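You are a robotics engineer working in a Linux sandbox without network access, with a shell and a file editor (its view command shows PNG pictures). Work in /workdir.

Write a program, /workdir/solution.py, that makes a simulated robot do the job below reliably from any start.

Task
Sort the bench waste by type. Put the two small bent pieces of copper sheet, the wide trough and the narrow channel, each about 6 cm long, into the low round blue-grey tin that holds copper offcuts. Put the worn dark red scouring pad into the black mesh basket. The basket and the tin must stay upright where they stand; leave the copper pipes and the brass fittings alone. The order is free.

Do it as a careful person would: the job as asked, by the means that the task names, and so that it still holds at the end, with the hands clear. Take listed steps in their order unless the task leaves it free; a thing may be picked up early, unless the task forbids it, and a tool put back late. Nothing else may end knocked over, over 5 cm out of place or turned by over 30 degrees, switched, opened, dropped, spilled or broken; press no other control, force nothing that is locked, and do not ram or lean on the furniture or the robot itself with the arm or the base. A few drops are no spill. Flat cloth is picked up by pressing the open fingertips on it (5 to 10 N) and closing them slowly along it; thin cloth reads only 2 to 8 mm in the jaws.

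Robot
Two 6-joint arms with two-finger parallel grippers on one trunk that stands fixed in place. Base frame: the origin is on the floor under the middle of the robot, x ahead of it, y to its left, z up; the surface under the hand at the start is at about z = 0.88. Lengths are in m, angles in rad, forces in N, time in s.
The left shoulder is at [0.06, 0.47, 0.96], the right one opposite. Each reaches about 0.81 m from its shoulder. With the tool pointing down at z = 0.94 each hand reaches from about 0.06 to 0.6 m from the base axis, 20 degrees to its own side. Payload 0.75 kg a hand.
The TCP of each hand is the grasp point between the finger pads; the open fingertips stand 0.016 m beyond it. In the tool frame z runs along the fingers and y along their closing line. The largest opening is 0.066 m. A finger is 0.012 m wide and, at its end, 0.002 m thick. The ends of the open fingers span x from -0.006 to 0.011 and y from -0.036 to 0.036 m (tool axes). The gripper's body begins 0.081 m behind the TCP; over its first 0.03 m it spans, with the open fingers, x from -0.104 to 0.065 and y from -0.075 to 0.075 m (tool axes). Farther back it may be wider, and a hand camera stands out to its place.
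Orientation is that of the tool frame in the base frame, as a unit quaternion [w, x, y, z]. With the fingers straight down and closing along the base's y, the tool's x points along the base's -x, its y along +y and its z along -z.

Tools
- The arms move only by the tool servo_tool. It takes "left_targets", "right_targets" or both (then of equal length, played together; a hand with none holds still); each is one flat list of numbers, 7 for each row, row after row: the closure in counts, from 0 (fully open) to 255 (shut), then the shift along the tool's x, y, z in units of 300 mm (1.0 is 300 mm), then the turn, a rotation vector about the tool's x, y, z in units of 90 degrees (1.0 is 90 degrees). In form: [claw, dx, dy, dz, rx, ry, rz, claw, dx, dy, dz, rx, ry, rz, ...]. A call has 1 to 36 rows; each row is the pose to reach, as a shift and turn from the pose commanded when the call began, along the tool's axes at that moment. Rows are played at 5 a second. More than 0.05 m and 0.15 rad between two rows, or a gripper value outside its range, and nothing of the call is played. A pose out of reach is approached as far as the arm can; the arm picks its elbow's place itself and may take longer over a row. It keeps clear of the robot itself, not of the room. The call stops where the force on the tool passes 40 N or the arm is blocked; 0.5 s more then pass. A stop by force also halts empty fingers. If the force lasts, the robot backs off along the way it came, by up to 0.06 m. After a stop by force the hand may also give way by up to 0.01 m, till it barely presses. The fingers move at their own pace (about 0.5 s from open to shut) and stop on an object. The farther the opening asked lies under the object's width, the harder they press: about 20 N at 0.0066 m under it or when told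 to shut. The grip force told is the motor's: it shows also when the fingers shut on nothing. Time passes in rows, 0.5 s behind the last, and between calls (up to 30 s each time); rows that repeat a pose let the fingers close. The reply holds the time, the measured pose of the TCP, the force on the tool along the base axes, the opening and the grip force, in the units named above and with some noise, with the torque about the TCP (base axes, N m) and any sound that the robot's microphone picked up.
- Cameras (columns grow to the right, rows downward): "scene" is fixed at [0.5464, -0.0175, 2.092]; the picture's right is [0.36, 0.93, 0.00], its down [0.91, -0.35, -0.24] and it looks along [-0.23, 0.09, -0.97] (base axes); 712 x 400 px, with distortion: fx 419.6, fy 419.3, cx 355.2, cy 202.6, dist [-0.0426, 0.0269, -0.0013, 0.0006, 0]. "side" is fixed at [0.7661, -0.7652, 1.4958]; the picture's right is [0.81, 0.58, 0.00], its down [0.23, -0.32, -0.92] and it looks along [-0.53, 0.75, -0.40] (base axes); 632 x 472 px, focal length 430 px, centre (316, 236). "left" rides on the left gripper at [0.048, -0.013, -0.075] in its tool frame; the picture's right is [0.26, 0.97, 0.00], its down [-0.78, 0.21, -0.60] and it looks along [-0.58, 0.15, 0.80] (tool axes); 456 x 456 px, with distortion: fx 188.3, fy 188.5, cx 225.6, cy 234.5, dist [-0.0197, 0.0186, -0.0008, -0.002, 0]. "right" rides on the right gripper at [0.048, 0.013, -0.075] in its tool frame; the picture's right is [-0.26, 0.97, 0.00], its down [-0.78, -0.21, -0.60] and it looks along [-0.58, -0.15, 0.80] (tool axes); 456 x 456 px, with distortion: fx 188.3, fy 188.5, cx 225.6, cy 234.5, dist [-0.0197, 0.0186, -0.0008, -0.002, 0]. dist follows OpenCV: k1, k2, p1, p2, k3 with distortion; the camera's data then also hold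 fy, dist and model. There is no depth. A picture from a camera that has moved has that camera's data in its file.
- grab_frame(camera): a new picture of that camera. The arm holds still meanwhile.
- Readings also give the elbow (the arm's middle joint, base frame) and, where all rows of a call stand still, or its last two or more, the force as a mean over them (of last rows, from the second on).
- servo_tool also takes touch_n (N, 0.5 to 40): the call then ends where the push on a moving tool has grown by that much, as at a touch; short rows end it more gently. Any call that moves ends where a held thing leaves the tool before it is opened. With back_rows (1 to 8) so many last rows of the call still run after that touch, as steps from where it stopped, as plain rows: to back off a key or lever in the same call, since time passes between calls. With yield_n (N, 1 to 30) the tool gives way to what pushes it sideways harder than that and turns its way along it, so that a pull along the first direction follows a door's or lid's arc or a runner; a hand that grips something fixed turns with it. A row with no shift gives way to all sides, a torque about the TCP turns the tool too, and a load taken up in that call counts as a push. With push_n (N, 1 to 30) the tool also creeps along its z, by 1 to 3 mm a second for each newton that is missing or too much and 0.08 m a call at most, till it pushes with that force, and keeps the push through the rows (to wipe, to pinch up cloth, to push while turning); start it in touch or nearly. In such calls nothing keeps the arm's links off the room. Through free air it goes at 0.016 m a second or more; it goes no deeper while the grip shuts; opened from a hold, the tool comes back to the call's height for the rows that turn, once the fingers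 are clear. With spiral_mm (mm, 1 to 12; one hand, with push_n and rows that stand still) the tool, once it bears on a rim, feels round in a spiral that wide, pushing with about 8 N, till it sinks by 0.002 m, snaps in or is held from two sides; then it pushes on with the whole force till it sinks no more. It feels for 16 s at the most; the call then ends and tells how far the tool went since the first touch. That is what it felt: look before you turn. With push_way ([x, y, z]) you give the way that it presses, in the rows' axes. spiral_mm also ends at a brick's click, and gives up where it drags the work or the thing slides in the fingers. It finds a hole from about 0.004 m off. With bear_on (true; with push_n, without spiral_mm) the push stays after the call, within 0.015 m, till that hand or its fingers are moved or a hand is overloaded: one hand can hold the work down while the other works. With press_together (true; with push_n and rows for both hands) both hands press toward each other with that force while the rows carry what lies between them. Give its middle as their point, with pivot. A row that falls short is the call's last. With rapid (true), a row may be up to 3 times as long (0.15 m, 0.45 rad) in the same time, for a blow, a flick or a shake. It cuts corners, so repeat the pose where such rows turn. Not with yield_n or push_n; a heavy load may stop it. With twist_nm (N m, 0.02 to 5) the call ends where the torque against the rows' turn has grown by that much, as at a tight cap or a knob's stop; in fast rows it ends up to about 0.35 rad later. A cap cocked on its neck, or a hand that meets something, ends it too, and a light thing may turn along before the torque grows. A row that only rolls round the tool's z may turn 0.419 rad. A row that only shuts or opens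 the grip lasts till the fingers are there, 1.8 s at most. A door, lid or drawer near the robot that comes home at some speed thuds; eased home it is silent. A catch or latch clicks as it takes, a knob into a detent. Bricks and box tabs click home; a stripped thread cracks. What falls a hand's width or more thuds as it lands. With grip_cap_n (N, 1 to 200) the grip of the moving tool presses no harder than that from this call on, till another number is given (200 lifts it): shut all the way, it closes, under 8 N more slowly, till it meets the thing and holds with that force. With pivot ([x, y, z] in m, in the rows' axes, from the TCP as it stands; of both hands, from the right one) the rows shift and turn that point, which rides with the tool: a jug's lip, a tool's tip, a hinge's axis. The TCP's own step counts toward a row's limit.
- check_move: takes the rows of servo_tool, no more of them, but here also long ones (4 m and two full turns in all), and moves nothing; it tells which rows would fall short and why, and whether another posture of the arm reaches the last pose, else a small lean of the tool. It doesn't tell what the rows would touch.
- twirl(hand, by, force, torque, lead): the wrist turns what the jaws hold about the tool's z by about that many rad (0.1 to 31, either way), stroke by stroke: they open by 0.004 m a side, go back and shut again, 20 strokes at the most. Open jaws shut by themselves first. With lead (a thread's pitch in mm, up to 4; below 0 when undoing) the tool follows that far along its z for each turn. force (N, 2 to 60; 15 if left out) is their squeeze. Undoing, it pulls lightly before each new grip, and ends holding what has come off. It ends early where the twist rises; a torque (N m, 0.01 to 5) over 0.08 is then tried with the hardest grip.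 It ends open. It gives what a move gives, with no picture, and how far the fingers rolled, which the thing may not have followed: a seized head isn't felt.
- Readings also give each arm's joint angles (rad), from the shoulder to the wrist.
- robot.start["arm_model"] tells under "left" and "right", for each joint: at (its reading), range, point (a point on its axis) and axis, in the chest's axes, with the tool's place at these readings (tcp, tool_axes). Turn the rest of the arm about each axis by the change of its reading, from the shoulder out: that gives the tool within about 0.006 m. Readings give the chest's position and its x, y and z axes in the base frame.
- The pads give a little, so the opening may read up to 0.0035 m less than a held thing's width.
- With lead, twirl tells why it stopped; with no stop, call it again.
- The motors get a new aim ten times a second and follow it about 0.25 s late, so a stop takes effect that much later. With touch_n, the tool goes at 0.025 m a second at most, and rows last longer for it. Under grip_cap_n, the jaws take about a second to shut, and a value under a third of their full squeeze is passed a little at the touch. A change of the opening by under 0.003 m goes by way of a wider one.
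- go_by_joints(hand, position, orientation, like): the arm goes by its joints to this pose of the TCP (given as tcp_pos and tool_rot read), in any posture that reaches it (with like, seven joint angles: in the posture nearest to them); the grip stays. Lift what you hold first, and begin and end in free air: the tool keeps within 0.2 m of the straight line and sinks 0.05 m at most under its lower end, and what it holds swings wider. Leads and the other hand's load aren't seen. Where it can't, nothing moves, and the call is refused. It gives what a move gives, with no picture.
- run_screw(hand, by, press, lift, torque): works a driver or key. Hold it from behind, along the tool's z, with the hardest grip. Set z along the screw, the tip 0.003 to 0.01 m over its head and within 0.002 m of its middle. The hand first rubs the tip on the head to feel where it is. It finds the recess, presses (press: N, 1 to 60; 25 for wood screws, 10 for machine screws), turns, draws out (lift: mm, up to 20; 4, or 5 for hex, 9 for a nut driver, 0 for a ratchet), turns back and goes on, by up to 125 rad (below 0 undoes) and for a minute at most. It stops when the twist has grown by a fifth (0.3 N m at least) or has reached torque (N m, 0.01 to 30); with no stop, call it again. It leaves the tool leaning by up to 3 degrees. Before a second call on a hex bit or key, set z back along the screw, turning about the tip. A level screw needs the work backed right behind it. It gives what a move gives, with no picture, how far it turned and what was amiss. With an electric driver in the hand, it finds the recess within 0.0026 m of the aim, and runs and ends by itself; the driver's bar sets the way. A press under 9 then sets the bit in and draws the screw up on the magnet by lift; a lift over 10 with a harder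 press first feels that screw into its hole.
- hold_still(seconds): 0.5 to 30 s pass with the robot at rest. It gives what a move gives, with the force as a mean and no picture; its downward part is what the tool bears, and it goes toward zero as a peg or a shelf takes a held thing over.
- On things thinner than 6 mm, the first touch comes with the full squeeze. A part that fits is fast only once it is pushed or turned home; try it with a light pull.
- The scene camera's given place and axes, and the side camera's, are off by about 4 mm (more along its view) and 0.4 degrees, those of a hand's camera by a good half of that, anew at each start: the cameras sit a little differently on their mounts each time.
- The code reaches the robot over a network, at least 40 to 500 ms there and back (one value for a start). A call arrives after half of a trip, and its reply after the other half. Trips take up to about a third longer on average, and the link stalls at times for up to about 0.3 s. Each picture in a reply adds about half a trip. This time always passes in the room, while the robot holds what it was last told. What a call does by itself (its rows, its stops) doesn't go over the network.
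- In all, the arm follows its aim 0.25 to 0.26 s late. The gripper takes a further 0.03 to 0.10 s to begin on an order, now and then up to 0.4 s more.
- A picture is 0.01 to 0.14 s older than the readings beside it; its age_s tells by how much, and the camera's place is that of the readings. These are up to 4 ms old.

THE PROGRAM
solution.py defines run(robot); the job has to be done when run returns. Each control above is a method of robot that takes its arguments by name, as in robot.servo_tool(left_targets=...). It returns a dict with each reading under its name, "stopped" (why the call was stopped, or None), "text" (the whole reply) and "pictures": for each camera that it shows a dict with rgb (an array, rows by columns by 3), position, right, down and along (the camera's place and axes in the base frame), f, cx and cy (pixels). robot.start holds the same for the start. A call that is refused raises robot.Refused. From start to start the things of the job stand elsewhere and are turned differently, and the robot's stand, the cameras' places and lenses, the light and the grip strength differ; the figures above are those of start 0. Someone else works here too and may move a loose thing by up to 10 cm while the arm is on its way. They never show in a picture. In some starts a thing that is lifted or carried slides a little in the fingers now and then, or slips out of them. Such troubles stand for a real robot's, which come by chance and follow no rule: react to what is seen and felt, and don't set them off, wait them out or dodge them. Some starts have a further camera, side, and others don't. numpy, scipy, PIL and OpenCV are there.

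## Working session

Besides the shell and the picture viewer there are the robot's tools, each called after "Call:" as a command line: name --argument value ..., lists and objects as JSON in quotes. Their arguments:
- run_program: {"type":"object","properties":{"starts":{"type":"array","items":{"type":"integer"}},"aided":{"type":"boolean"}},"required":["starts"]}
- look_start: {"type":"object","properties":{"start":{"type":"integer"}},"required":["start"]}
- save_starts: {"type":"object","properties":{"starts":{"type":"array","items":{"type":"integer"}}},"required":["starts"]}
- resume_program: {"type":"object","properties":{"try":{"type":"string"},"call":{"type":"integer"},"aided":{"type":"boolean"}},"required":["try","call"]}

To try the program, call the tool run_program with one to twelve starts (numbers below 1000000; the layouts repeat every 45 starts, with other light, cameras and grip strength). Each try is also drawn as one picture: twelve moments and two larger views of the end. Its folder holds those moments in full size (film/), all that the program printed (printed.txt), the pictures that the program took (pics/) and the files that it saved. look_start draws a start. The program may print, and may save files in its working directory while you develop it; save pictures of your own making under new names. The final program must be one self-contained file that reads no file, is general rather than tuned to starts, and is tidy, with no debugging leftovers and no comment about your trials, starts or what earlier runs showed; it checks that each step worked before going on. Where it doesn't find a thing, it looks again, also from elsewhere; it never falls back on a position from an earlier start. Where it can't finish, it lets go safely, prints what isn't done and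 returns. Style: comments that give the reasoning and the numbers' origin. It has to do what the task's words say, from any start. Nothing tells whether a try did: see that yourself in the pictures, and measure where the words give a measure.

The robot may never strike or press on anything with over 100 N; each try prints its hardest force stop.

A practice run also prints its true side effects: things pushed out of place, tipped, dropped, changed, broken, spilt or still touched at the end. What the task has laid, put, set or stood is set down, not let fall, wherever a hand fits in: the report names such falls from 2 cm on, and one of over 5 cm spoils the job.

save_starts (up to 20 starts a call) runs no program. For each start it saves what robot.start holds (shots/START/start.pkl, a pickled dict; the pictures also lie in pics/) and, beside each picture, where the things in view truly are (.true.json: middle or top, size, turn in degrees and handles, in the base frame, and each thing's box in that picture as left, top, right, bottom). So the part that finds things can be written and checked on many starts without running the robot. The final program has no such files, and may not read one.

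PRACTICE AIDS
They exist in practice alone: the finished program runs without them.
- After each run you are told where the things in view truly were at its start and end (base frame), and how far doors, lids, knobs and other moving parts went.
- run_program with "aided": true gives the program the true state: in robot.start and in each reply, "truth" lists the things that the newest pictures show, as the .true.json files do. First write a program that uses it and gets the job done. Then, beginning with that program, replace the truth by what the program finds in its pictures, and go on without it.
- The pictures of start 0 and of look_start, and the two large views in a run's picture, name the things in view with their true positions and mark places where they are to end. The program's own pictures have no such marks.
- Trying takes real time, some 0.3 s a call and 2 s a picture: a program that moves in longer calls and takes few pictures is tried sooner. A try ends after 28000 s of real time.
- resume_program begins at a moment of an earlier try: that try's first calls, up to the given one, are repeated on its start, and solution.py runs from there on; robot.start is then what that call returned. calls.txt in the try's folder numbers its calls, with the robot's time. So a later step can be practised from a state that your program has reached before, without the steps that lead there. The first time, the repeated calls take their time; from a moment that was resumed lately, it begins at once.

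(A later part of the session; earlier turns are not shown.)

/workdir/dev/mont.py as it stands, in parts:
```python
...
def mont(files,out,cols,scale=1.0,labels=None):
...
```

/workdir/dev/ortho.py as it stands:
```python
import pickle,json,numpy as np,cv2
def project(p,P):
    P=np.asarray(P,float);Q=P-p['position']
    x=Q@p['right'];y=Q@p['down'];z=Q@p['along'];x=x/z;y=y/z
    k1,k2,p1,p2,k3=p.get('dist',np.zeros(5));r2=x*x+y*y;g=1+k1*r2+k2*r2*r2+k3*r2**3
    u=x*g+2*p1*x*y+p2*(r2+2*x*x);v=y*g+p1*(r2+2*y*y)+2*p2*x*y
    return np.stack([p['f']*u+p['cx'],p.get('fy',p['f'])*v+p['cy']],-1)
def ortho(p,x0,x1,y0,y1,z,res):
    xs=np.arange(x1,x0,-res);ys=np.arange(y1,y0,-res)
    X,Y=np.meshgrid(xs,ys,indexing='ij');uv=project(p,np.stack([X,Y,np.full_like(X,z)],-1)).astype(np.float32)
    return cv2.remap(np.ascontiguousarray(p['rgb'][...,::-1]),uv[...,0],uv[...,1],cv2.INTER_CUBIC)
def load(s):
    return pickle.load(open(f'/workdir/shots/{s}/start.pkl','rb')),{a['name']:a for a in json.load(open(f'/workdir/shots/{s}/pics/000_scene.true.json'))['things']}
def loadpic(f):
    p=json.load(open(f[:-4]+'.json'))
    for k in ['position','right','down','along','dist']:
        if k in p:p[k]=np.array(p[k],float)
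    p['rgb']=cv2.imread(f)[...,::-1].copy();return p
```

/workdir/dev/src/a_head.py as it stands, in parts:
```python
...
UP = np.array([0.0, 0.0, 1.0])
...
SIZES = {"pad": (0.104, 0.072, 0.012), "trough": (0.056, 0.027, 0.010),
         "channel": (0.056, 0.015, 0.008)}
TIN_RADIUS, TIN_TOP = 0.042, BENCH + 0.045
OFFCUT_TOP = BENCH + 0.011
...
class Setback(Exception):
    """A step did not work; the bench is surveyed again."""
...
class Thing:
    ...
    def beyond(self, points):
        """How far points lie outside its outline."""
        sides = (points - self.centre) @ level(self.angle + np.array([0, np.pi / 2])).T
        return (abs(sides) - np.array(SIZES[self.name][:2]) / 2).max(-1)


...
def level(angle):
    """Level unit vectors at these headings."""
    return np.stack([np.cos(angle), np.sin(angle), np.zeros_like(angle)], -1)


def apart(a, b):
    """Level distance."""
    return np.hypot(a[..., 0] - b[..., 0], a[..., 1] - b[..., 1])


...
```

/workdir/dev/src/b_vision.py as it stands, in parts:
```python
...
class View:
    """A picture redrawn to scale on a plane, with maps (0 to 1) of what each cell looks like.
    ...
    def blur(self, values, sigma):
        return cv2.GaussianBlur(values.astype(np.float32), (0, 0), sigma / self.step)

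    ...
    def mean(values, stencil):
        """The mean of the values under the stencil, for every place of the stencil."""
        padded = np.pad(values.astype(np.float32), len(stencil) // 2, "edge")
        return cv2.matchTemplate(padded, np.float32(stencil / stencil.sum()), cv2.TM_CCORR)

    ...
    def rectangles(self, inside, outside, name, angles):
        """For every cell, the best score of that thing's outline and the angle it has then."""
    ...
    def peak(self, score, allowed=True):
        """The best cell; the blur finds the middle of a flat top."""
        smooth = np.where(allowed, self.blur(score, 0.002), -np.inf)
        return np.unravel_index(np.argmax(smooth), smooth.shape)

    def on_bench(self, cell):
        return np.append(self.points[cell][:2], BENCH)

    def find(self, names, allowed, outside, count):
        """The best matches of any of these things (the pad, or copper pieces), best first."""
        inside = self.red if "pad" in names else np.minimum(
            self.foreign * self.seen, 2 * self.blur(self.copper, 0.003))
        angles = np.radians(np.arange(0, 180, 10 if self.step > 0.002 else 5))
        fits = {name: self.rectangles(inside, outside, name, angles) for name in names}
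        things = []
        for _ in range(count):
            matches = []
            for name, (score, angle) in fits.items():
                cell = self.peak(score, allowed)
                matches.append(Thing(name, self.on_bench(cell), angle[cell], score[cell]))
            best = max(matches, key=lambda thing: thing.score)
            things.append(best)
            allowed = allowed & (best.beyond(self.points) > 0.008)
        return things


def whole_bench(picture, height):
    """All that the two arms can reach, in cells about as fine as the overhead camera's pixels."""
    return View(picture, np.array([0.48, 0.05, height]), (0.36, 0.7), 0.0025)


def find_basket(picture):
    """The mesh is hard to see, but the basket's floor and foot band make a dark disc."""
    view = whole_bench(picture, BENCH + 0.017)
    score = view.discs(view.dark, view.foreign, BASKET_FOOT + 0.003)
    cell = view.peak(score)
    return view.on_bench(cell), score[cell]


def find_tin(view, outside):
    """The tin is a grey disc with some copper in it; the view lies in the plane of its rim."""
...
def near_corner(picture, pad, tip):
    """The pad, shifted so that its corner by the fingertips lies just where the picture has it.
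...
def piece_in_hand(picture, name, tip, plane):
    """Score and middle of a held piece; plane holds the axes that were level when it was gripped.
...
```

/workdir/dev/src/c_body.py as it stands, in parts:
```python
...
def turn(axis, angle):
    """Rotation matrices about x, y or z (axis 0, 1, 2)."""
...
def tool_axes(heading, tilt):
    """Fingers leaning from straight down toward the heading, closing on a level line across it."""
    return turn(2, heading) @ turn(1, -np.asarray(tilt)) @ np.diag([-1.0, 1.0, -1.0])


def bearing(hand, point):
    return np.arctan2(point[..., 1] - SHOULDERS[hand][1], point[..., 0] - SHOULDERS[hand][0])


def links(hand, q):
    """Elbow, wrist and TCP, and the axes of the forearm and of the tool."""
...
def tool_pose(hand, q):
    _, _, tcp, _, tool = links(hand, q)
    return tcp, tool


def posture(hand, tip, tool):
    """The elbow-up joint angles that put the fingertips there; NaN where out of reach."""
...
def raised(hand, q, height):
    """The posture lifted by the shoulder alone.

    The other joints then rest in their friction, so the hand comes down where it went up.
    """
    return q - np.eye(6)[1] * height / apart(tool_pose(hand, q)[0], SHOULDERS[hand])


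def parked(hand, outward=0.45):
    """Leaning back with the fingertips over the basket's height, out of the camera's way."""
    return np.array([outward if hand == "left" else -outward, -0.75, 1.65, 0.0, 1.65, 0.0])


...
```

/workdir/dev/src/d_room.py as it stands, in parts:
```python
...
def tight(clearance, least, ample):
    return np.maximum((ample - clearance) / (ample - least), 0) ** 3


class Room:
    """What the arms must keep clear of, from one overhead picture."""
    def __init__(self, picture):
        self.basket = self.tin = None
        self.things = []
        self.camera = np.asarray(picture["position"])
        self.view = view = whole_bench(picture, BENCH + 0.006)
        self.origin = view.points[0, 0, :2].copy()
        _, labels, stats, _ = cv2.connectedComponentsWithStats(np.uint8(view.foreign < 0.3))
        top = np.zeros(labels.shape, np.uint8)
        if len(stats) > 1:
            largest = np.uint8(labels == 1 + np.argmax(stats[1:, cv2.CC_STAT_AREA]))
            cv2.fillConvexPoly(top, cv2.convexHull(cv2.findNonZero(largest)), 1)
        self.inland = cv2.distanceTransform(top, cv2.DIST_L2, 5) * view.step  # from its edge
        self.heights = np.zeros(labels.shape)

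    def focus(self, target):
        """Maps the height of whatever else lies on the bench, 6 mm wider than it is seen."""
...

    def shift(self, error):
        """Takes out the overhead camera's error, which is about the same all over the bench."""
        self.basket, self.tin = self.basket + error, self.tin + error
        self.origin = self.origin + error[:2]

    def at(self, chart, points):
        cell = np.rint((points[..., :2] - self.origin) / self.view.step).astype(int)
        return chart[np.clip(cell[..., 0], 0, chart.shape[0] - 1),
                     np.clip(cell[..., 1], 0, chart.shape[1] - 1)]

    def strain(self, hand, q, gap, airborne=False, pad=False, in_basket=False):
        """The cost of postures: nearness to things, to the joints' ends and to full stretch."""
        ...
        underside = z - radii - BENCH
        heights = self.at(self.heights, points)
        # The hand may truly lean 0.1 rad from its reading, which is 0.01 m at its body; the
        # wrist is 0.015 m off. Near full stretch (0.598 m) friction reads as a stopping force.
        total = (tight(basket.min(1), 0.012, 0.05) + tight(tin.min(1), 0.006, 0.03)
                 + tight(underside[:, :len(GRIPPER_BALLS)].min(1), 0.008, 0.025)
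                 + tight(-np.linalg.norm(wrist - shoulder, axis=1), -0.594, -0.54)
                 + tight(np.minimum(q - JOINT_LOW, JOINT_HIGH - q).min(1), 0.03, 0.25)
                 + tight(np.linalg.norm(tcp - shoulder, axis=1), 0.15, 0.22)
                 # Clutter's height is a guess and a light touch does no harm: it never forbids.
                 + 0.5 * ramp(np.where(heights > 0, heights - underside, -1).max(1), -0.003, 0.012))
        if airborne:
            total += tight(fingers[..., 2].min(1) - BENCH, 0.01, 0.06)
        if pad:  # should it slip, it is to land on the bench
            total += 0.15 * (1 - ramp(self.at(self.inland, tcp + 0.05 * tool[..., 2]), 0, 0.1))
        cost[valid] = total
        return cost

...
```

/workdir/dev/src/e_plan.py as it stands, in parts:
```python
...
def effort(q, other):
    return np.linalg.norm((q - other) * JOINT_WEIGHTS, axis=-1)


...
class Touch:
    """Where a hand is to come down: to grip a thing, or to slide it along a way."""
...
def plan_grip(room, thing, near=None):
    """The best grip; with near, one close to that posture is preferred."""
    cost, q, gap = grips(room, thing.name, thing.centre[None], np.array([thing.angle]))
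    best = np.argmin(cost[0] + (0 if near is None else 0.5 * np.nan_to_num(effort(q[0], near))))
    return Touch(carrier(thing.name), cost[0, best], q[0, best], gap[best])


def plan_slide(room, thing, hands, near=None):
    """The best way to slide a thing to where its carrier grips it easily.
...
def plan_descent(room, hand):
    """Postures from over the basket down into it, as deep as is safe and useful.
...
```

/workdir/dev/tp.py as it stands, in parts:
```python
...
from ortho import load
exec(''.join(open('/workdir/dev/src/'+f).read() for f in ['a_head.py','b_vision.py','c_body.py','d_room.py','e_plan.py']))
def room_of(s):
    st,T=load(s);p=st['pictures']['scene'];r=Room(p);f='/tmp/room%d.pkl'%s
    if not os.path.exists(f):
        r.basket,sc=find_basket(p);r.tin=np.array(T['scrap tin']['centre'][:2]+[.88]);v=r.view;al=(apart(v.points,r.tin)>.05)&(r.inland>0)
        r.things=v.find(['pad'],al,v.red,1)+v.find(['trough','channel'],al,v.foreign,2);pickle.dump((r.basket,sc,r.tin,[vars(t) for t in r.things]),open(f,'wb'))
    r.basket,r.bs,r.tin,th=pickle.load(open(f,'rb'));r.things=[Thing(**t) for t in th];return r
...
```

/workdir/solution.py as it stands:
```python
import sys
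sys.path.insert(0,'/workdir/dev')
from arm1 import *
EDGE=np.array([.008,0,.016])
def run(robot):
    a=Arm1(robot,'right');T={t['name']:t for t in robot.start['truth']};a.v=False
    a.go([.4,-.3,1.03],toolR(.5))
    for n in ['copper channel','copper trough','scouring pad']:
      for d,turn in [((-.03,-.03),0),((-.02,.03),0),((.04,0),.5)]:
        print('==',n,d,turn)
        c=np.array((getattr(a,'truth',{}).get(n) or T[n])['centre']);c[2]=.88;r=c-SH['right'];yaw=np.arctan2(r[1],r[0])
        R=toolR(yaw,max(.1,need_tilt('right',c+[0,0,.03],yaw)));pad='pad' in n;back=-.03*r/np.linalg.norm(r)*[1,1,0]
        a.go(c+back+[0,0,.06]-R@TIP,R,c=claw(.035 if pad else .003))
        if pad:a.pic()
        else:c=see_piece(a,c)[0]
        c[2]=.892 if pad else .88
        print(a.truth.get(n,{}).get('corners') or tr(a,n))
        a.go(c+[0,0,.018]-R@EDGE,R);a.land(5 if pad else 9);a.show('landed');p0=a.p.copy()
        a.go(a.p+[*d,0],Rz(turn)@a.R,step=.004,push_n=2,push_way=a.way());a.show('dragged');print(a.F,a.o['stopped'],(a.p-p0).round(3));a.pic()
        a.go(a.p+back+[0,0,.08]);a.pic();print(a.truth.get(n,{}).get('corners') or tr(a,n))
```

```bash
cd /workdir/dev/src; cat > f_arm.py <<'E'
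# ---------------------------------------------------------------------------------- moving

class Stopped(Setback):
    """The robot ended a move early."""


def subdivide(hand, knots, step):
    """Postures along the knots, within that step and 0.1 rad of each other at the tool."""
    path = []
    for before, q in zip(knots, knots[1:]):
        tcp, tool = tool_pose(hand, np.linspace(before, q, 9))
        angles = Rotation.from_matrix(np.swapaxes(tool[:-1], 1, 2) @ tool[1:]).magnitude()
        size = 8 * max(np.linalg.norm(np.diff(tcp, axis=0), axis=1).max() / step, angles.max() / 0.1)
        path += list(np.linspace(before, q, max(1, int(np.ceil(size))) + 1)[1:])
    return path


class Arm:
    """One arm, steered by its joints with their friction allowed for.

    A joint moves only once its aim leads it by enough to overcome its friction, so every move
    adds that lead in the joint's direction of travel.
    """

    def __init__(self, robot, hand):
        self.robot, self.hand = robot, hand
        self.opening = FULL_GAP
        self.read(robot.start)
        self.aim = self.q.copy()

    def read(self, reply):
        # The third of the seven readings is a dummy; the left arm's are mirrored.
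        mirror = -1 if self.hand == "left" else 1
        self.q = np.delete(reply[f"{self.hand}_joint angles"], 2) * [mirror, 1, 1, mirror, 1, mirror]
        self.tool = Rotation.from_quat(np.roll(reply[f"{self.hand}_tool_rot"], -1)).as_matrix()
        self.tip = np.array(reply[f"{self.hand}_tcp_pos"]) + self.tool @ TIP
        self.gap = reply[f"{self.hand}_finger_gap"]

    def look(self):
        return self.robot.grab_frame(camera=self.hand)["pictures"][self.hand]

    def leads(self, q):
        """The measured leads for turning down and up; the shoulder's grows with its load."""
        load = np.array([apart(point, SHOULDERS[self.hand]) for point in links(self.hand, q)[:3]])
        return (-np.array([0.003, 0.002 + load @ [0.049, 0.048, 0.02], 0.013, 0.004, 0.011, 0.005]),
                np.array([0.003, 0.002, 0.010, 0.004, 0.004, 0.005]))

    def send(self, aims, openings, **options):
        """One servo call through these aims of the joints and openings of the jaws."""
        origin, axes = tool_pose(self.hand, self.aim)
        tcp, tool = tool_pose(self.hand, np.array(aims))
        rows = np.column_stack([np.rint(255 * (1 - np.clip(openings, 0, FULL_GAP) / FULL_GAP)),
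                                (tcp - origin) @ axes / 0.3,
                                Rotation.from_matrix(axes.T @ tool).as_rotvec() / (np.pi / 2)])
        try:
            reply = self.robot.servo_tool(**{f"{self.hand}_targets": rows.ravel().tolist()}, **options)
        except self.robot.Refused as refusal:
            raise Stopped(f"move refused: {refusal}")
        self.read(reply)
        self.aim, self.opening = np.array(aims[-1]), openings[-1]
        if reply["stopped"] or "out of reach" in reply["text"]:
            self.aim = self.q.copy()  # the robot now holds the place it has got to
            raise Stopped(reply["stopped"] or "out of reach")

    def follow(self, knots, step=0.035, opening=None, press=False):
        """Moves through the postures; with press the fingertips bear lightly downward meanwhile."""
        opening = self.opening if opening is None else opening
        start = before = self.q
        lead, aims = self.aim - self.q, [self.aim]
        for q in subdivide(self.hand, [self.q, *knots], step):
            down, up = self.leads(q)
            # The lead swings over within the first 0.006 rad of a joint's travel.
            lead = lead + (np.where(q > before, up, down) - lead) * (1 - np.exp(-abs(q - before) / 0.006))
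            aims.append(q + lead)
            before = q
        aims = subdivide(self.hand, aims, 0.042)
        for first in range(0, len(aims), 24):  # 24 rows of 0.1 rad stay short of half a turn
            way = tool_pose(self.hand, self.aim)[1].T @ -UP
            part = aims[first:first + 24]
            self.send(part, [opening] * len(part),
                      **({"push_n": 2, "push_way": way.tolist()} if press else {}))
        # Rows are relative, so the aim is reckoned from the readings and no error piles up.
        self.aim = self.q + np.where(abs(self.q - start) > 0.015, lead,
                                     np.clip(self.aim - self.q, down, up))

    def go(self, knots, **how):
        """follow, for free air: a joint's friction alone can stop a move, so it is taken up again."""
        for _ in range(3):
            start = self.q
            try:
                return self.follow(knots, **how)
            except Stopped as stop:
                if "force" not in str(stop):
                    raise
            while len(knots) > 1 and effort(self.q, knots[1]) < effort(knots[0], knots[1]):
                knots = knots[1:]
        self.follow(knots, **how)

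    def lift(self, height):
        self.go([raised(self.hand, self.q, height)], step=0.02)

    def land(self, lowest):
        """Dips by 4 mm at a time till the fingertips stall or are down to that height.

        The force reading is too full of friction to tell a light touch.
        """
        for count in range(int(np.ceil((self.tip[2] - lowest) / 0.004)) + 2):
            height, aim = self.tip[2], self.aim
            if height < lowest + 0.002:
                return
            self.send([raised(self.hand, aim, -0.004)], [self.opening])
            if height - self.tip[2] < 0.0012 and count > 0:
                return self.send([aim], [self.opening])  # takes the pressure off again

    def jaws(self, opening, rows=1):
        """Opens or shuts in so many steps. Shutting on a thing that shifts can stop the call."""
        for _ in range(3):
            try:
                openings = [*np.linspace(self.gap, opening, rows + 1)[1:], opening]
                return self.send([self.aim] * len(openings), openings)
            except Stopped:
                rows = 1
        raise Setback("the jaws do not move")


E
cat > g_job.py <<'E'
# --------------------------------------------------------------------------------- the job

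PIECES = ["trough", "channel"]
SURE, LIKELY = 0.62, 0.4  # the things score 0.7 to 0.9 in the clear, pipes and tools under 0.55
HOVER, LOW_HOVER = 0.085, 0.035


class Job:
    def __init__(self, robot):
        self.robot = robot
        self.arms = {hand: Arm(robot, hand) for hand in SHOULDERS}
        self.room = None
        self.pieces_in_tin = 0
        self.pad_in_basket = False
        self.ruled_out = []  # places where a closer look found nothing of the job

    def picture(self, camera):
        return self.robot.grab_frame(camera=camera)["pictures"][camera]

    def travel(self, arm, goal, opening=None, pad=False):
        gap = max(arm.gap, opening or 0)
        arm.go(plan_route(self.room, arm.hand, arm.q, goal, gap, pad),
               step=0.025 if pad else 0.035, opening=opening)

    def park(self, arm):
        if effort(arm.q, parked(arm.hand)) > 0.1:
            if arm.tip[2] < BENCH + 0.06:
                arm.lift(BENCH + HOVER - arm.tip[2])
            self.travel(arm, parked(arm.hand), opening=0.03)

    def pictures(self):
        """The overhead picture, then others for as long as something is missing."""
        yield self.picture("scene")
        if "side" in self.robot.start["pictures"]:
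            yield self.picture("side")
        for hand, arm in self.arms.items():
            for outward in (-0.4, -0.9):  # parked, the hands are above everything
                arm.go([parked(hand, outward)])
                picture = arm.look()
                arm.go([parked(hand)])
                yield picture

    def survey(self):
        """Finds basket and tin, and the things that still lie on the bench."""
        room = None
        for picture in self.pictures():
            room = room or Room(picture)
            if room.basket is None:
                basket, score = find_basket(picture)
                room.basket = basket if score > 0.3 else None
            if room.tin is None:
                view = whole_bench(picture, TIN_TOP)
                tin, score = find_tin(view, view.foreign)
                room.tin = tin if score > 0.55 else None
            if room.basket is not None and room.tin is not None and self.spot(room, picture):
                break
        if room.basket is None or room.tin is None:
            raise Setback("the basket or the tin cannot be found")
        self.room = room

    def spot(self, room, picture):
        """Adds the things in this picture to the room; tells whether all are accounted for."""
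        view = whole_bench(picture, BENCH + 0.006)
        in_basket = apart(view.points, room.basket) < BASKET_FOOT
        self.pad_in_basket |= (view.red * in_basket).sum() * view.step ** 2 > 0.0015
        allowed = (view.seen & ~in_basket & (apart(view.points, room.tin) > TIN_RADIUS + 0.005)
                   & (room.at(room.inland, view.points) > 0)
                   & np.any([apart(view.points, shoulder) < 0.78 for shoulder in SHOULDERS.values()], 0))
        for place in self.ruled_out:
            allowed &= apart(view.points, place) > 0.03
        complete = True
        for names, outside, missing in ((["pad"], view.red, 1 - self.pad_in_basket),
                                        (PIECES, view.foreign, 2 - self.pieces_in_tin)):
            known = [thing for thing in room.things if thing.name in names]
            for thing in view.find(names, allowed, outside, len(names)):
                new = all(apart(thing.centre, other.centre) > 0.06 for other in room.things
                          if other.name in names and picture is not room.picture)
                if new and len(known) < len(names) and thing.score > (LIKELY if len(known) < missing else SURE):
                    known.append(thing)
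                    room.things.append(thing)
            complete &= len(known) >= missing
        return complete

    def sight(self, arm, thing):
        """The thing as the hand's camera has it, which is what counts for the fingers."""
        view = View(arm.look(), thing.centre + SIZES[thing.name][2] / 2 * UP, 0.14, 0.0015)
        allowed = ((apart(view.points, thing.centre) < 0.11) & view.seen
                   & (apart(view.points, self.room.tin) > TIN_RADIUS))
        if thing.name == "pad":
            found = view.find(["pad"], allowed, view.red, 1)
        else:
            found = view.find(PIECES, allowed, view.foreign * view.seen - view.dark, 2)
        found = [match for match in found if match.score > 0.55]
        if not found:
            if thing.score < SURE:
                self.ruled_out.append(thing.centre)
            raise Setback(f"no {thing.name} where it was seen")
        return min(found, key=lambda match: apart(match.centre, thing.centre))

    def come_down(self, thing, touch, replan):
        """Closes in on a thing by sight, planning anew at each look, and lands the fingertips."""
        arm, height = self.arms[touch.hand], HOVER
        for count in range(6):
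            self.travel(arm, raised(arm.hand, touch.q, height), opening=max(touch.gap, 0.045))
            if thing.name == "pad" and height < HOVER:
                seen = near_corner(arm.look(), thing, arm.tip)
            else:
                seen = self.sight(arm, thing)
            error = seen.centre - thing.centre
            if count == 0 and np.linalg.norm(error) < 0.028:  # more than that: it was moved
                self.room.shift(np.clip(error, -0.015, 0.015))
            thing, earlier, touch = seen, touch, replan(seen, touch.q)
            if touch.cost > 1.5:
                raise Setback(f"the {thing.name} lies out of reach")
            settled = effort(touch.q, earlier.q) < 0.2 and np.linalg.norm(error) < 0.028
            if settled and (height < HOVER or (thing.name == "pad" and touch.way is not None)):
                break
            height = LOW_HOVER if settled else HOVER
        else:
            raise Setback(f"the {thing.name} cannot be made out")
        # The bench is known to 5 mm and the arm arrives within 7 mm; the rest is felt.
        surface = tool_pose(arm.hand, touch.q)
        surface = (surface[0] + surface[1] @ TIP)[2]
        arm.go([raised(arm.hand, touch.q, 0.028), raised(arm.hand, touch.q, 0.013)],
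               step=0.012, opening=touch.gap)
        arm.land(surface - 0.012)
        return arm, thing, touch

    def slide(self, thing, touch):
        arm, thing, touch = self.come_down(
            thing, touch, lambda seen, near: plan_slide(self.room, seen, [touch.hand], near))
        arm.follow(list(touch.way[1:] + arm.q - touch.q), step=0.006, press=True)
        arm.lift(HOVER)

    def holds(self, arm, name, plane):
        """plane: the axes that were level at the grip, in tool axes."""
        if name == "pad":  # its corner reads 3 mm; empty jaws read 0
            return arm.gap > 0.0012
        # The trough is often pinched by its thin flange alone, so the camera has to tell.
        return arm.gap > 0.004 or piece_in_hand(arm.look(), name, arm.tip, arm.tool @ plane)[0] > 0.2

    def carry(self, thing, touch):
        arm, thing, touch = self.come_down(
            thing, touch, lambda seen, near: plan_grip(self.room, seen, near))
        pad = thing.name == "pad"
        descent = plan_descent(self.room, arm.hand) if pad else None
        plane = arm.tool.T @ turn(2, np.arctan2(arm.tool[1, 1], arm.tool[0, 1]) - np.pi / 2)
        try:
            arm.jaws(0.0, rows=6 if pad else 4)
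            arm.lift(0.11 if pad else HOVER)
            if not self.holds(arm, thing.name, plane):
                raise Setback(f"the grip missed the {thing.name}")
            if pad:
                self.put_in_basket(arm, descent)
            else:
                self.put_in_tin(arm, thing.name, plane)
        except Setback:
            if arm.opening == 0 and self.holds(arm, thing.name, plane):  # lay it back, not drop it
                self.travel(arm, raised(arm.hand, touch.q, HOVER), pad=pad)
                arm.go([raised(arm.hand, touch.q, 0.008)], step=0.015)
                arm.jaws(touch.gap, rows=2)
            raise

    def put_in_tin(self, arm, name, plane):
        """Upright the fingers fit into the tin; it is the piece that is centred, not the hand."""
        room, hand = self.room, arm.hand
        tools = tool_axes(bearing(hand, room.tin) + np.radians(np.arange(-150, 151, 30)), 0.0)
        tin = room.tin
        for _ in range(3):
            # 0.015 m past the middle, the fingers hide less of the rim from the camera.
            q = posture(hand, tin + (TIN_TOP - BENCH + 0.045) * UP - 0.015 * tools[..., 0], tools)
            cost = room.strain(hand, q, 0.02) + 0.1 * np.nan_to_num(effort(q, arm.q))
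            if cost.min() > 1.5:
                raise Setback("the tin is out of reach")
            tool = tools[np.argmin(cost)]
            self.travel(arm, q[np.argmin(cost)])
            picture = arm.look()
            view = View(picture, tin + (TIN_TOP - BENCH) * UP, 0.15, 0.0015)
            view.foreign *= 1 - 0.5 * view.dark
            seen, score = find_tin(view, view.foreign * view.seen * (1 - np.maximum(view.dark, view.copper)))
            if score < 0.4:
                raise Setback("no tin where it was seen")
            error, tin = apart(seen, tin), seen
            if error < 0.02:
                break
        score, middle = piece_in_hand(picture, name, arm.tip, arm.tool @ plane)
        if score < 0.15 and arm.gap < 0.004:
            raise Setback(f"the {name} has slipped out")
        offset = tool @ arm.tool.T @ (middle - arm.tip)
        hang = max(0, SIZES[name][0] / 2 * abs((tool @ plane)[2, 0]) - offset[2] + 0.002)
        goal = np.append((tin - 0.8 * offset)[:2], OFFCUT_TOP + 0.005 + hang)
        # From 0.015 m above that it feels its way, since the other piece may lie there.
        way = posture(hand, goal + np.array([[0.045], [0.03], [0.015]]) * UP, tool)
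        arm.go(list(way), step=0.012)
        arm.land(goal[2])
        arm.jaws(arm.gap + 0.012, rows=2)
        arm.go([posture(hand, arm.tip + height * UP, arm.tool) for height in (0.02, 0.04, 0.07)], step=0.015)
        self.pieces_in_tin += 1

    def put_in_basket(self, arm, descent):
        self.travel(arm, descent[0], pad=True)
        try:
            if arm.gap < 0.0012:
                raise Setback("the pad has slipped out")
            arm.go(list(descent[1:]), step=0.02)
            arm.jaws(0.025, rows=2)
        finally:
            here = np.argmin(effort(descent, arm.q))
            arm.go(list(descent[here::-1]), step=0.03)

    def advance(self):
        """Moves the first thing that can be moved; tells whether there was one."""
        for thing in self.room.things:
            self.room.focus(thing)
            grip = plan_grip(self.room, thing)
            if grip.cost > 0.3:
                slide = plan_slide(self.room, thing, list(SHOULDERS))
                if slide.cost < min(grip.cost, 1.3):
                    self.slide(thing, slide)
                    return True
            if grip.cost < 1.3:
                self.carry(thing, grip)
                return True
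        return False

    def work(self):
        # The open fingers may start astride the basket's rim, so they first go straight up.
        for arm in self.arms.values():
            arm.go([posture(arm.hand, arm.tip + 0.045 * UP, arm.tool), parked(arm.hand)])
        for _ in range(16):
            self.survey()
            try:
                if not self.advance():
                    return
            except Setback as setback:
                print(f"Trying again: {setback}.")
            for arm in self.arms.values():
                self.park(arm)
        self.survey()

    def report(self):
        left = [thing.name for thing in self.room.things] if self.room else []
        pieces = max(2 - self.pieces_in_tin, sum(name in PIECES for name in left))
        undone = ["the scouring pad is not in the basket"] * (not self.pad_in_basket)
        undone += [f"{pieces} of the copper pieces not in the tin"] * (pieces > 0)
        print("Not done: " + "; ".join(undone) + "." if undone else "All sorted.")


def run(robot):
    job = Job(robot)
    try:
        job.work()
    except Setback as setback:
        print(f"Giving up: {setback}.")
    job.report()
E
sed -i 's/        self.camera = np.asarray(picture\["position"\])/        self.picture = picture\n        self.camera = np.asarray(picture["position"])/' d_room.py
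cat > z_debug.py <<'E'


# ---- DEV ONLY
import time as _time, builtins as _b, functools as _ft, traceback as _tb
_log = open('log.txt', 'w')
_T = {'t': 0, 'n': 0, 'truth': {}}
def _say(*a): _b.print('%5.1f' % _T['t'], *a, file=_log, flush=True)
def print(*a): _say('PRINT', *a); _b.print(*a)
np.set_printoptions(precision=3, suppress=True, linewidth=200)
def _short(x):
    if isinstance(x, Thing): return '%s(%.4f %.4f a%.0f s%.2f)' % (x.name, x.centre[0], x.centre[1], np.degrees(x.angle), x.score)
    if isinstance(x, Touch):
        if x.q is None or np.isnan(x.q).any(): return 'Touch(none)'
        e, w, t, f, R = links(x.hand, x.q)
        return 'Touch(%s c%.2f tilt%.0f hd%.0f d%.3f gap%.3f q%s%s)' % (x.hand, x.cost, np.degrees(np.arccos(-R[2, 2])), np.degrees(np.arctan2(R[1,1],R[0,1]))-90, np.linalg.norm(w - SHOULDERS[x.hand]), x.gap, x.q.round(2), '' if x.way is None else ' by %s' % (tool_pose(x.hand, x.way[-1])[0] - t)[:2])
    if isinstance(x, (list, tuple)): return '[' + ', '.join(_short(i) for i in x) + ']'
    if isinstance(x, np.ndarray): return str(x.round(4)) if x.size <= 6 else 'arr%s' % (x.shape,)
    if isinstance(x, (float, np.floating)): return '%.3f' % x
    return str(x)[:40]
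def _wrap(f, name):
    @_ft.wraps(f)
    def g(*a, **k):
        t = _time.process_time(); r = f(*a, **k); t = _time.process_time() - t
        _say('  ' + name, _short(r), '%.1fs' % t if t > 1 else ''); return r
    return g
for _n in ['find_basket', 'find_tin', 'near_corner', 'piece_in_hand', 'plan_grip', 'plan_slide', 'plan_descent']:
    globals()[_n] = _wrap(globals()[_n], _n)
View.find = _wrap(View.find, 'find')
_pr = plan_route
def plan_route(*a):
    r = _pr(*a)
    if len(r) > 1: _say('  route', _short(r))
    return r
def _enter(cls, n):
    f = getattr(cls, n)
    def g(*a, **k): _say('==', n, *[_short(x) for x in a[1:] if isinstance(x, (Thing, Touch))]); return f(*a, **k)
    setattr(cls, n, g)
for _n in ['survey', 'slide', 'carry', 'put_in_tin', 'put_in_basket']: _enter(Job, _n)
_follow = Arm.follow
def _f(s, knots, **k):
    _T['quiet'] = True
    try: _follow(s, knots, **k)
    finally:
        _T['quiet'] = False
        p, R = tool_pose(s.hand, np.array(knots[-1])); o = _T['o']
        _say(s.hand[0], 'go', s.tip, 'err', ((s.tip - p - R @ TIP) * 1000).round(), 'dq', ((s.q - knots[-1]) * 1000).round(), 'F', np.round(o[s.hand + '_ft_force']), 'g', s.gap, 'press' if k.get('press') else '')
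Arm.follow = _f
_land = Arm.land
def _l(s, low):
    _T['quiet'] = True; _T['zs'] = [round(s.tip[2] * 1000, 1)]
    try: _land(s, low)
    finally: _T['quiet'] = False; _say(s.hand[0], 'land', s.tip, 'low %.3f' % low, *_T['zs'], 'F', np.round(_T['o'][s.hand + '_ft_force']))
Arm.land = _l
class _Spy:
    def __init__(s, r): s.r = r; s.start = r.start; s.Refused = r.Refused
    def grab_frame(s, camera):
        o = s.r.grab_frame(camera=camera); _T['n'] += 1
        tr = ['%s %s' % (t['name'].split()[-1], t['centre']) for t in o.get('truth', []) if t['name'].split()[-1] in ('trough', 'channel', 'pad', 'tin', 'basket')]
        _say('  pic', camera, 'call', _T['n'], *tr); return o
    def servo_tool(s, **k):
        try: o = s.r.servo_tool(**k)
        except s.Refused as e: _say('REFUSED', e); raise
        _T['t'] = o['time_s']; _T['o'] = o; _T['n'] += 1; h = 'left' if 'left_targets' in k else 'right'
        tip = np.array(o[h + '_tcp_pos']) + Rotation.from_quat(np.roll(o[h + '_tool_rot'], -1)).as_matrix() @ TIP
        _T.setdefault('zs', []).append(round(tip[2] * 1000, 1))
        if not _T.get('quiet'): _say(h[0], 'jaws', tip, 'F', np.round(o[h + '_ft_force']), 'g', o[h + '_finger_gap'], o[h + '_grip_force'])
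        if o['stopped']: _say('STOP call', _T['n'], o['stopped'])
        for l in o['text'].split('\n'):
            if 'reach' in l or 'sound' in l or 'hear' in l: _say('TEXT', l[:200])
        return o
_run = run
def run(robot):
    t = _time.time()
    try: _run(_Spy(robot))
    except Exception: _say(_tb.format_exc()); raise
    _say('real %.0f cpu %.0f' % (_time.time() - t, _time.process_time()))
E
cat > ../build.sh <<'E'
cd /workdir/dev/src; cat [a-g]_*.py > ../main.py; cat ../main.py z_debug.py > /workdir/solution.py; python3 -m py_compile /workdir/solution.py && wc -l ../main.py
E
sh ../build.sh
```

```text
990 ../main.py
```

Call:
run_program --starts '[3]' --aided true

```text
start 3: the program ran to its end; ended at 66 s after 14 calls; force stops 0; side effects: none; picture: runs/015_start3/film.png
truly, at the start (base frame, m): copper trough middle [0.483, -0.042, 0.884], turned 169.0 degrees; scrap tin middle [0.289, -0.224, 0.903], turned 43.0 degrees; copper channel middle [0.485, -0.127, 0.884], turned 64.0 degrees; scouring pad middle [0.256, -0.063, 0.886]; waste paper basket middle [0.36, 0.225, 1.025], turned 131.0 degrees; wire brush middle [0.26, 0.57, 0.9], turned -88.0 degrees; copper boiler plate middle [0.499, 0.51, 0.883], turned -90.0 degrees; pipe offcut middle [0.301, -0.236, 0.887], turned 43.0 degrees; pipe offcut middle [0.289, -0.223, 0.887], turned 43.0 degrees; pipe offcut middle [0.277, -0.211, 0.887], turned 43.0 degrees; union nut on the bent pipe middle [0.525, -0.314, 0.885], turned -90.0 degrees; steel parts tray middle [0.54, -0.61, 0.891], turned 0.0 degrees; steel cab side middle [0.497, 0.68, 0.881], turned -90.0 degrees; timer dial middle [0.621, 0.536, 0.918], turned to 0.0 degrees (shut 0.0, open 120.0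); bent copper pipe middle [0.56, -0.333, 0.887], turned -90.0 degrees; pressure gauge middle [0.552, -0.267, 0.89], turned -89.0 degrees
truly, at the end (base frame, m): copper trough middle [0.483, -0.042, 0.884], turned 169.0 degrees; scrap tin middle [0.289, -0.224, 0.903], turned 43.0 degrees; copper channel middle [0.485, -0.127, 0.884], turned 64.0 degrees; scouring pad middle [0.256, -0.063, 0.886]; waste paper basket middle [0.36, 0.225, 1.025], turned 131.0 degrees
truly, parts that move: timer dial turns from 0 (shut) to 120 (open) degrees: 0 at the start, 0 to 0 on the way, 0 at the end; valve adjuster turns from -180 (shut) to 180 (open) degrees: 0 at the start, 0 to 0 on the way, 0 at the end
Trying again: no pad where it was seen.
Trying again: no pad where it was seen.
Giving up: out of reach.
Not done: the scouring pad is not in the basket; 2 of the copper pieces not in the tin.
```

```bash
cd /workdir; cut -c1-200 runs/015_start3/log.txt
```

```text
  2.9 l go [0.233 0.551 1.226] err [ 0. -2.  0.] dq [-1. -7.  5. -9. -6. -2.] F [ 4.  1. 12.] g 0.066 
  5.9 r go [ 0.232 -0.552  1.229] err [-1.  2.  3.] dq [ 5. -7. -4.  2.  1.  5.] F [ 5.  1. 12.] g 0.066 
  5.9 == survey
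  5.9   pic scene call 3 trough [0.483, -0.042, 0.884] tin [0.289, -0.224, 0.903] channel [0.485, -0.127, 0.884] pad [0.256, -0.063, 0.886] basket [0.36, 0.225, 1.025]
  5.9   find_basket [[0.357 0.223 0.88 ], 0.943] 3.3s
  5.9   find_tin [[ 0.287 -0.228  0.88 ], 0.920] 
  5.9   find [pad(0.2525 -0.0650 a160 s0.90)] 4.0s
  5.9   find [trough(0.4775 -0.0425 a50 s0.89), channel(0.4825 -0.1275 a80 s0.85)] 1.4s
  5.9   plan_grip Touch(left c0.12 tilt38 hd-65 d0.415 gap0.066 q[-1.29  0.34  1.83  0.3   0.33 -0.41]) 
  5.9 == carry pad(0.2525 -0.0650 a160 s0.90) Touch(left c0.12 tilt38 hd-65 d0.415 gap0.066 q[-1.29  0.34  1.83  0.3   0.33 -0.41])
  5.9   route [[ 0.431 -0.685  1.645 -0.087  1.632  0.307], [-1.306 -0.038  1.421  0.061  0.391 -0.218], [-1.291  0.176  1.828  0.298  0.333 -0.406]]
 29.7 l go [ 0.227 -0.038  0.968] err [-1.  4. -2.] dq [ -2.  -7.  17.  21.  -3. -27.] F [-1. -3.  7.] g 0.066 
 29.7   pic left call 6 trough [0.483, -0.042, 0.884] tin [0.289, -0.224, 0.903] channel [0.485, -0.127, 0.884] pad [0.256, -0.063, 0.886] basket [0.36, 0.225, 1.025]
 29.7   find [pad(0.2540 -0.0890 a120 s0.46)] 
 29.7 PRINT Trying again: no pad where it was seen.
 29.7   route [[-1.39  -0.236  1.334  0.038  1.069 -0.994], [ 0.267 -0.908  1.703 -0.417  1.133  0.637], [ 0.45 -0.75  1.65  0.    1.65  0.  ]]
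 41.4 l go [0.235 0.552 1.228] err [ 2. -2.  2.] dq [-5.  1. -6. -7. -2. -9.] F [ -4.  -3. -16.] g 0.0299 
 41.4 == survey
 41.4   pic scene call 9 trough [0.483, -0.042, 0.884] tin [0.289, -0.224, 0.903] channel [0.485, -0.127, 0.884] pad [0.256, -0.063, 0.886] basket [0.36, 0.225, 1.025]
 41.4   find_basket [[0.357 0.223 0.88 ], 0.941] 
 41.4   find_tin [[ 0.287 -0.228  0.88 ], 0.919] 
 41.4   find [pad(0.2525 -0.0650 a160 s0.90)] 3.2s
 41.4   find [trough(0.4775 -0.0425 a50 s0.89), channel(0.4825 -0.1275 a80 s0.85)] 1.2s
 41.4   plan_grip Touch(left c0.12 tilt38 hd-65 d0.415 gap0.066 q[-1.29  0.34  1.83  0.3   0.33 -0.41]) 
 41.4 == carry pad(0.2525 -0.0650 a160 s0.90) Touch(left c0.12 tilt38 hd-65 d0.415 gap0.066 q[-1.29  0.34  1.83  0.3   0.33 -0.41])
 41.4   route [[ 0.427 -0.676  1.639 -0.085  1.634  0.3  ], [-1.306 -0.038  1.421  0.061  0.391 -0.218], [-1.291  0.176  1.828  0.298  0.333 -0.406]]
 57.2 l go [ 0.229 -0.04   0.967] err [ 1.  2. -4.] dq [  5.   2.   6. -20.  -1.  19.] F [ 1. -3.  6.] g 0.0659 
 57.2   pic left call 12 trough [0.483, -0.042, 0.884] tin [0.289, -0.224, 0.903] channel [0.485, -0.127, 0.884] pad [0.256, -0.063, 0.886] basket [0.36, 0.225, 1.025]
 57.2   find [pad(0.2555 -0.0875 a120 s0.46)] 
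 57.2 PRINT Trying again: no pad where it was seen.
 57.2   route [[-1.369 -0.154  1.314  0.053  1.014 -1.021], [ 0.218 -0.94   1.717 -0.468  0.991  0.555], [ 0.45 -0.75  1.65  0.    1.65  0.  ]]
 66.3 TEXT left hand out of reach, approached as far as the arm can: row 7 (row 7: the arm can't take that pose from this posture; short by 0.005 m and 0.035 rad)
 66.3 l go [0.274 0.432 1.367] err [  41. -122.  141.] dq [-176. -191.   73. -550. -641.  588.] F [ 3. -0. 11.] g 0.0299 
 66.3 PRINT Giving up: out of reach.
 66.3 PRINT Not done: the scouring pad is not in the basket; 2 of the copper pieces not in the tin.
 66.3 real 77 cpu 24
```

```bash
cd /workdir; ls runs/015_start3/pics; cat > dev/dv.py <<'E'
import sys;sys.path.insert(0,'/workdir/dev')
from ortho import loadpic;from mont import mont
import glob
exec(open('/workdir/dev/main.py').read())
def pic(run,n): return loadpic(glob.glob(f'/workdir/runs/{run}*/pics/{n:03d}_*.png')[0])
def show(p,v,maps):
    c,r=project(p,v.points);im=cv2.remap(np.ascontiguousarray(p['rgb'][...,::-1]),c,r,1)
    S=300/im.shape[0];f=lambda m:cv2.resize(np.ascontiguousarray(m[::-1,::-1]),None,fx=S,fy=S,interpolation=cv2.INTER_NEAREST)
    return [cv2.resize(np.ascontiguousarray(p['rgb'][...,::-1]),(300,300)),f(im)]+[f(np.repeat(np.uint8(255*np.clip(m,0,1))[...,None],3,2)) for m in maps]
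E
python3 - <<'E'
exec(open('/workdir/dev/dv.py').read())
p=loadpic(sorted(glob.glob('/workdir/runs/015*/pics/*left.png'))[1]);v=View(p,np.array([.2525,-.065,.886]),.14,.0015)
mont(show(p,v,[v.red,v.foreign,v.dark]),'/workdir/view/a.png',5,1,list('abcde'))
E
```

```text
000_left.json
000_left.png
000_right.json
000_right.png
000_scene.json
000_scene.png
000_side.json
000_side.png
004_scene.json
004_scene.png
008_left.json
008_left.png
012_scene.json
012_scene.png
016_left.json
016_left.png
```

View /workdir/view/a.png

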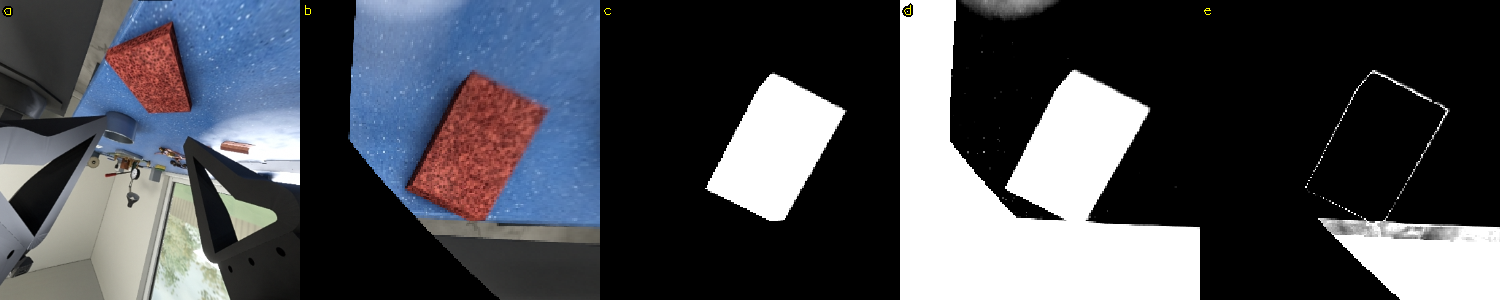

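```bash
cd /workdir/dev/src; cat > ../ed.py <<'E'
def sub(f,*pairs):
    f='/workdir/dev/src/'+f;s=open(f).read()
    for a,b in zip(pairs[::2],pairs[1::2]):
        if isinstance(a,tuple):
            i=s.index(a[0]);j=s.index(a[1],i) if a[1] else len(s);s=s[:i]+b+s[j:]
        else:
            assert s.count(a)==1,(s.count(a),a);s=s.replace(a,b)
    open(f,'w').write(s)
E
cd ..; python3 - <<'E'
from ed import sub
sub('b_vision.py',("    def find(self","def whole_bench("),'''    def pieces(self, allowed, outside):
        """The two best matches of a copper piece, the better one first."""
        inside = np.minimum(self.foreign * self.seen, 2 * self.blur(self.copper, 0.003))
        angles = np.radians(np.arange(0, 180, 10 if self.step > 0.002 else 5))
        fits = {name: self.rectangles(inside, outside, name, angles) for name in PIECES}
        things = []
        for _ in PIECES:
            matches = []
            for name, (score, angle) in fits.items():
                cell = self.peak(score, allowed)
                matches.append(Thing(name, self.on_bench(cell), angle[cell], score[cell]))
            things.append(max(matches, key=lambda thing: thing.score))
            allowed = allowed & (things[-1].beyond(self.points) > 0.008)
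        return things

    def pads(self, allowed):
        """The red patch most like the pad in size and squareness, in a list of one or none."""
        things = []
        for outline in cv2.findContours(np.uint8(self.blur(self.red, 0.002) > 0.6),
                                        cv2.RETR_EXTERNAL, cv2.CHAIN_APPROX_SIMPLE)[0]:
            box = cv2.boxPoints(cv2.minAreaRect(outline))[:, ::-1]  # as rows and columns
            cell = tuple(np.clip(np.rint(box.mean(0)).astype(int), 0, np.array(allowed.shape) - 1))
            short, long = sorted(np.diff(box[:3], axis=0) * self.step, key=np.linalg.norm)
            size = np.linalg.norm([long, short], axis=1) + self.step
            if allowed[cell] and size[1] > 0.03:
                filled = cv2.contourArea(outline) * self.step ** 2 / size.prod()
                score = filled * (1 - 0.6 * abs(np.log(size / SIZES["pad"][:2])).sum())
                things.append(Thing("pad", self.on_bench(cell), np.arctan2(long[1], long[0]), score))
        return sorted(things, key=lambda thing: thing.score)[-1:]


''')
sub('a_head.py','TIN_RADIUS, TIN_TOP =','PIECES = ["trough", "channel"]\nTIN_RADIUS, TIN_TOP =')
sub('c_body.py','-0.75, 1.65, 0.0, 1.65, 0.0]','-0.6, 1.6, 0.0, 1.55, 0.0]')
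sub('d_room.py','''                 + tight(np.linalg.norm(tcp - shoulder, axis=1), 0.15, 0.22)
''','''                 # On the waist's axis the wrist would leave the waist's angle undefined.
                 + tight(((wrist - shoulder) * level(q[:, 0])).sum(1), 0.07, 0.13)
                 + tight(np.linalg.norm(tcp - shoulder, axis=1), 0.15, 0.22)
''',("    def shift(self","    def at("),'''    def correct(self, error):
        """Takes out the overhead camera's error, which is about the same all over the bench."""
        change, self.error = error - self.error, error
        self.basket, self.tin = self.basket + change, self.tin + change
        self.origin = self.origin + change[:2]

''',"        self.things = []\n","        self.things = []\n        self.error = np.zeros(3)\n")
sub('g_job.py','PIECES = ["trough", "channel"]\n','',
'''        for names, outside, missing in ((["pad"], view.red, 1 - self.pad_in_basket),
                                        (PIECES, view.foreign, 2 - self.pieces_in_tin)):
''','''        for names, found, missing in ((["pad"], view.pads(allowed), 1 - self.pad_in_basket),
                                      (PIECES, view.pieces(allowed, view.foreign), 2 - self.pieces_in_tin)):
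''',"for thing in view.find(names, allowed, outside, len(names)):","for thing in found:",
("    def sight(","        found = [match"),'''    def sight(self, picture, thing):
        """The thing as the hand's camera has it, which is what counts for the fingers."""
        view = View(picture, thing.centre + SIZES[thing.name][2] / 2 * UP, 0.16, 0.0015)
        allowed = ((apart(view.points, thing.centre) < 0.12) & view.seen
                   & (apart(view.points, self.room.tin) > TIN_RADIUS))
        found = view.pads(allowed) if thing.name == "pad" else view.pieces(allowed, view.copper)
''',"match.score > 0.55]","match.score > (0.4 if thing.name == \"pad\" else 0.55)]",
("        arm, height = self.arms[touch.hand], HOVER","            thing, earlier"),'''        arm, height, surveyed = self.arms[touch.hand], HOVER, thing.centre
        by_corner = thing.name == "pad" and touch.way is None
        for _ in range(6):
            self.travel(arm, raised(arm.hand, touch.q, height), opening=max(touch.gap, 0.045))
            picture = arm.look()
            seen = thing if by_corner and height < HOVER else self.sight(picture, thing)
            if by_corner:
                seen = near_corner(picture, seen, arm.tip)
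            error = seen.centre - thing.centre
            if apart(seen.centre, surveyed) < 0.028:  # any farther, and it has been moved
                self.room.correct(np.clip(seen.centre - surveyed, -0.015, 0.015))
''')
sub('z_debug.py',"View.find = _wrap(View.find, 'find')","View.pads = _wrap(View.pads, 'pads'); View.pieces = _wrap(View.pieces, 'pieces')")
E
sh build.sh
```

```text
1005 ../main.py
```

Call:
run_program --starts '[3]' --aided true

```text
start 3: the program ran to its end; ended at 139 s after 72 calls; force stops 0; side effects: none; picture: runs/016_start3/film.png
truly, at the start (base frame, m): copper trough middle [0.483, -0.042, 0.884], turned 169.0 degrees; scrap tin middle [0.289, -0.224, 0.903], turned 43.0 degrees; copper channel middle [0.485, -0.127, 0.884], turned 64.0 degrees; scouring pad middle [0.256, -0.063, 0.886]; waste paper basket middle [0.36, 0.225, 1.025], turned 131.0 degrees; wire brush middle [0.26, 0.57, 0.9], turned -88.0 degrees; copper boiler plate middle [0.499, 0.51, 0.883], turned -90.0 degrees; pipe offcut middle [0.301, -0.236, 0.887], turned 43.0 degrees; pipe offcut middle [0.289, -0.223, 0.887], turned 43.0 degrees; pipe offcut middle [0.277, -0.211, 0.887], turned 43.0 degrees; union nut on the bent pipe middle [0.525, -0.314, 0.885], turned -90.0 degrees; steel parts tray middle [0.54, -0.61, 0.891], turned 0.0 degrees; steel cab side middle [0.497, 0.68, 0.881], turned -90.0 degrees; timer dial middle [0.621, 0.536, 0.918], turned to 0.0 degrees (shut 0.0, open 120.0); bent copper pipe middle [0.56, -0.333, 0.887], turned -90.0 degrees; pressure gauge middle [0.552, -0.267, 0.89], turned -89.0 degrees
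truly, at the end (base frame, m): copper trough middle [0.3, -0.225, 0.892], turned 166.0 degrees; scrap tin middle [0.291, -0.223, 0.903], turned 43.0 degrees; copper channel middle [0.294, -0.223, 0.895], turned 34.0 degrees; scouring pad middle [0.287, 0.24, 0.934]; waste paper basket middle [0.36, 0.225, 1.025], turned 131.0 degrees; wire brush middle [0.26, 0.57, 0.9], turned -88.0 degrees; copper boiler plate middle [0.499, 0.51, 0.883], turned -90.0 degrees; steel cab side middle [0.497, 0.68, 0.881], turned -90.0 degrees; pen middle [0.3, -0.83, 0.885], turned -85.0 degrees; vice jaw middle [0.214, 0.9, 0.948], slid to 0.0 (shut 0.0, open 0.08); steel parts tray middle [0.54, -0.61, 0.891], turned 0.0 degrees; index card middle [0.385, -0.815, 0.88], turned -87.0 degrees; pump lever middle [0.584, -0.83, 1.033], turned to -0.0 degrees (shut 0.0, open 30.0)
truly, parts that move: timer dial turns from 0 (shut) to 120 (open) degrees: 0 at the start, 0 to 0 on the way, 0 at the end; vice jaw slides from 0 (shut) to 80 (open) mm: 0 at the start, 0 to 0 on the way, 0 at the end; pump lever turns from 0 (shut) to 30 (open) degrees: -0 at the start, -0 to -0 on the way, -0 at the end; valve adjuster turns from -180 (shut) to 180 (open) degrees: 0 at the start, 0 to 0 on the way, -0 at the end; valve adjuster turns from -180 (shut) to 180 (open) degrees: 0 at the start, 0 to 0 on the way, 0 at the end; valve adjuster turns from -180 (shut) to 180 (open) degrees: -0 at the start, -0 to -0 on the way, -0 at the end; valve spindle slides from 0 (shut) to 2 (open) mm: -0 at the start, -0 to -0 on the way, -0 at the end
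All sorted.
```

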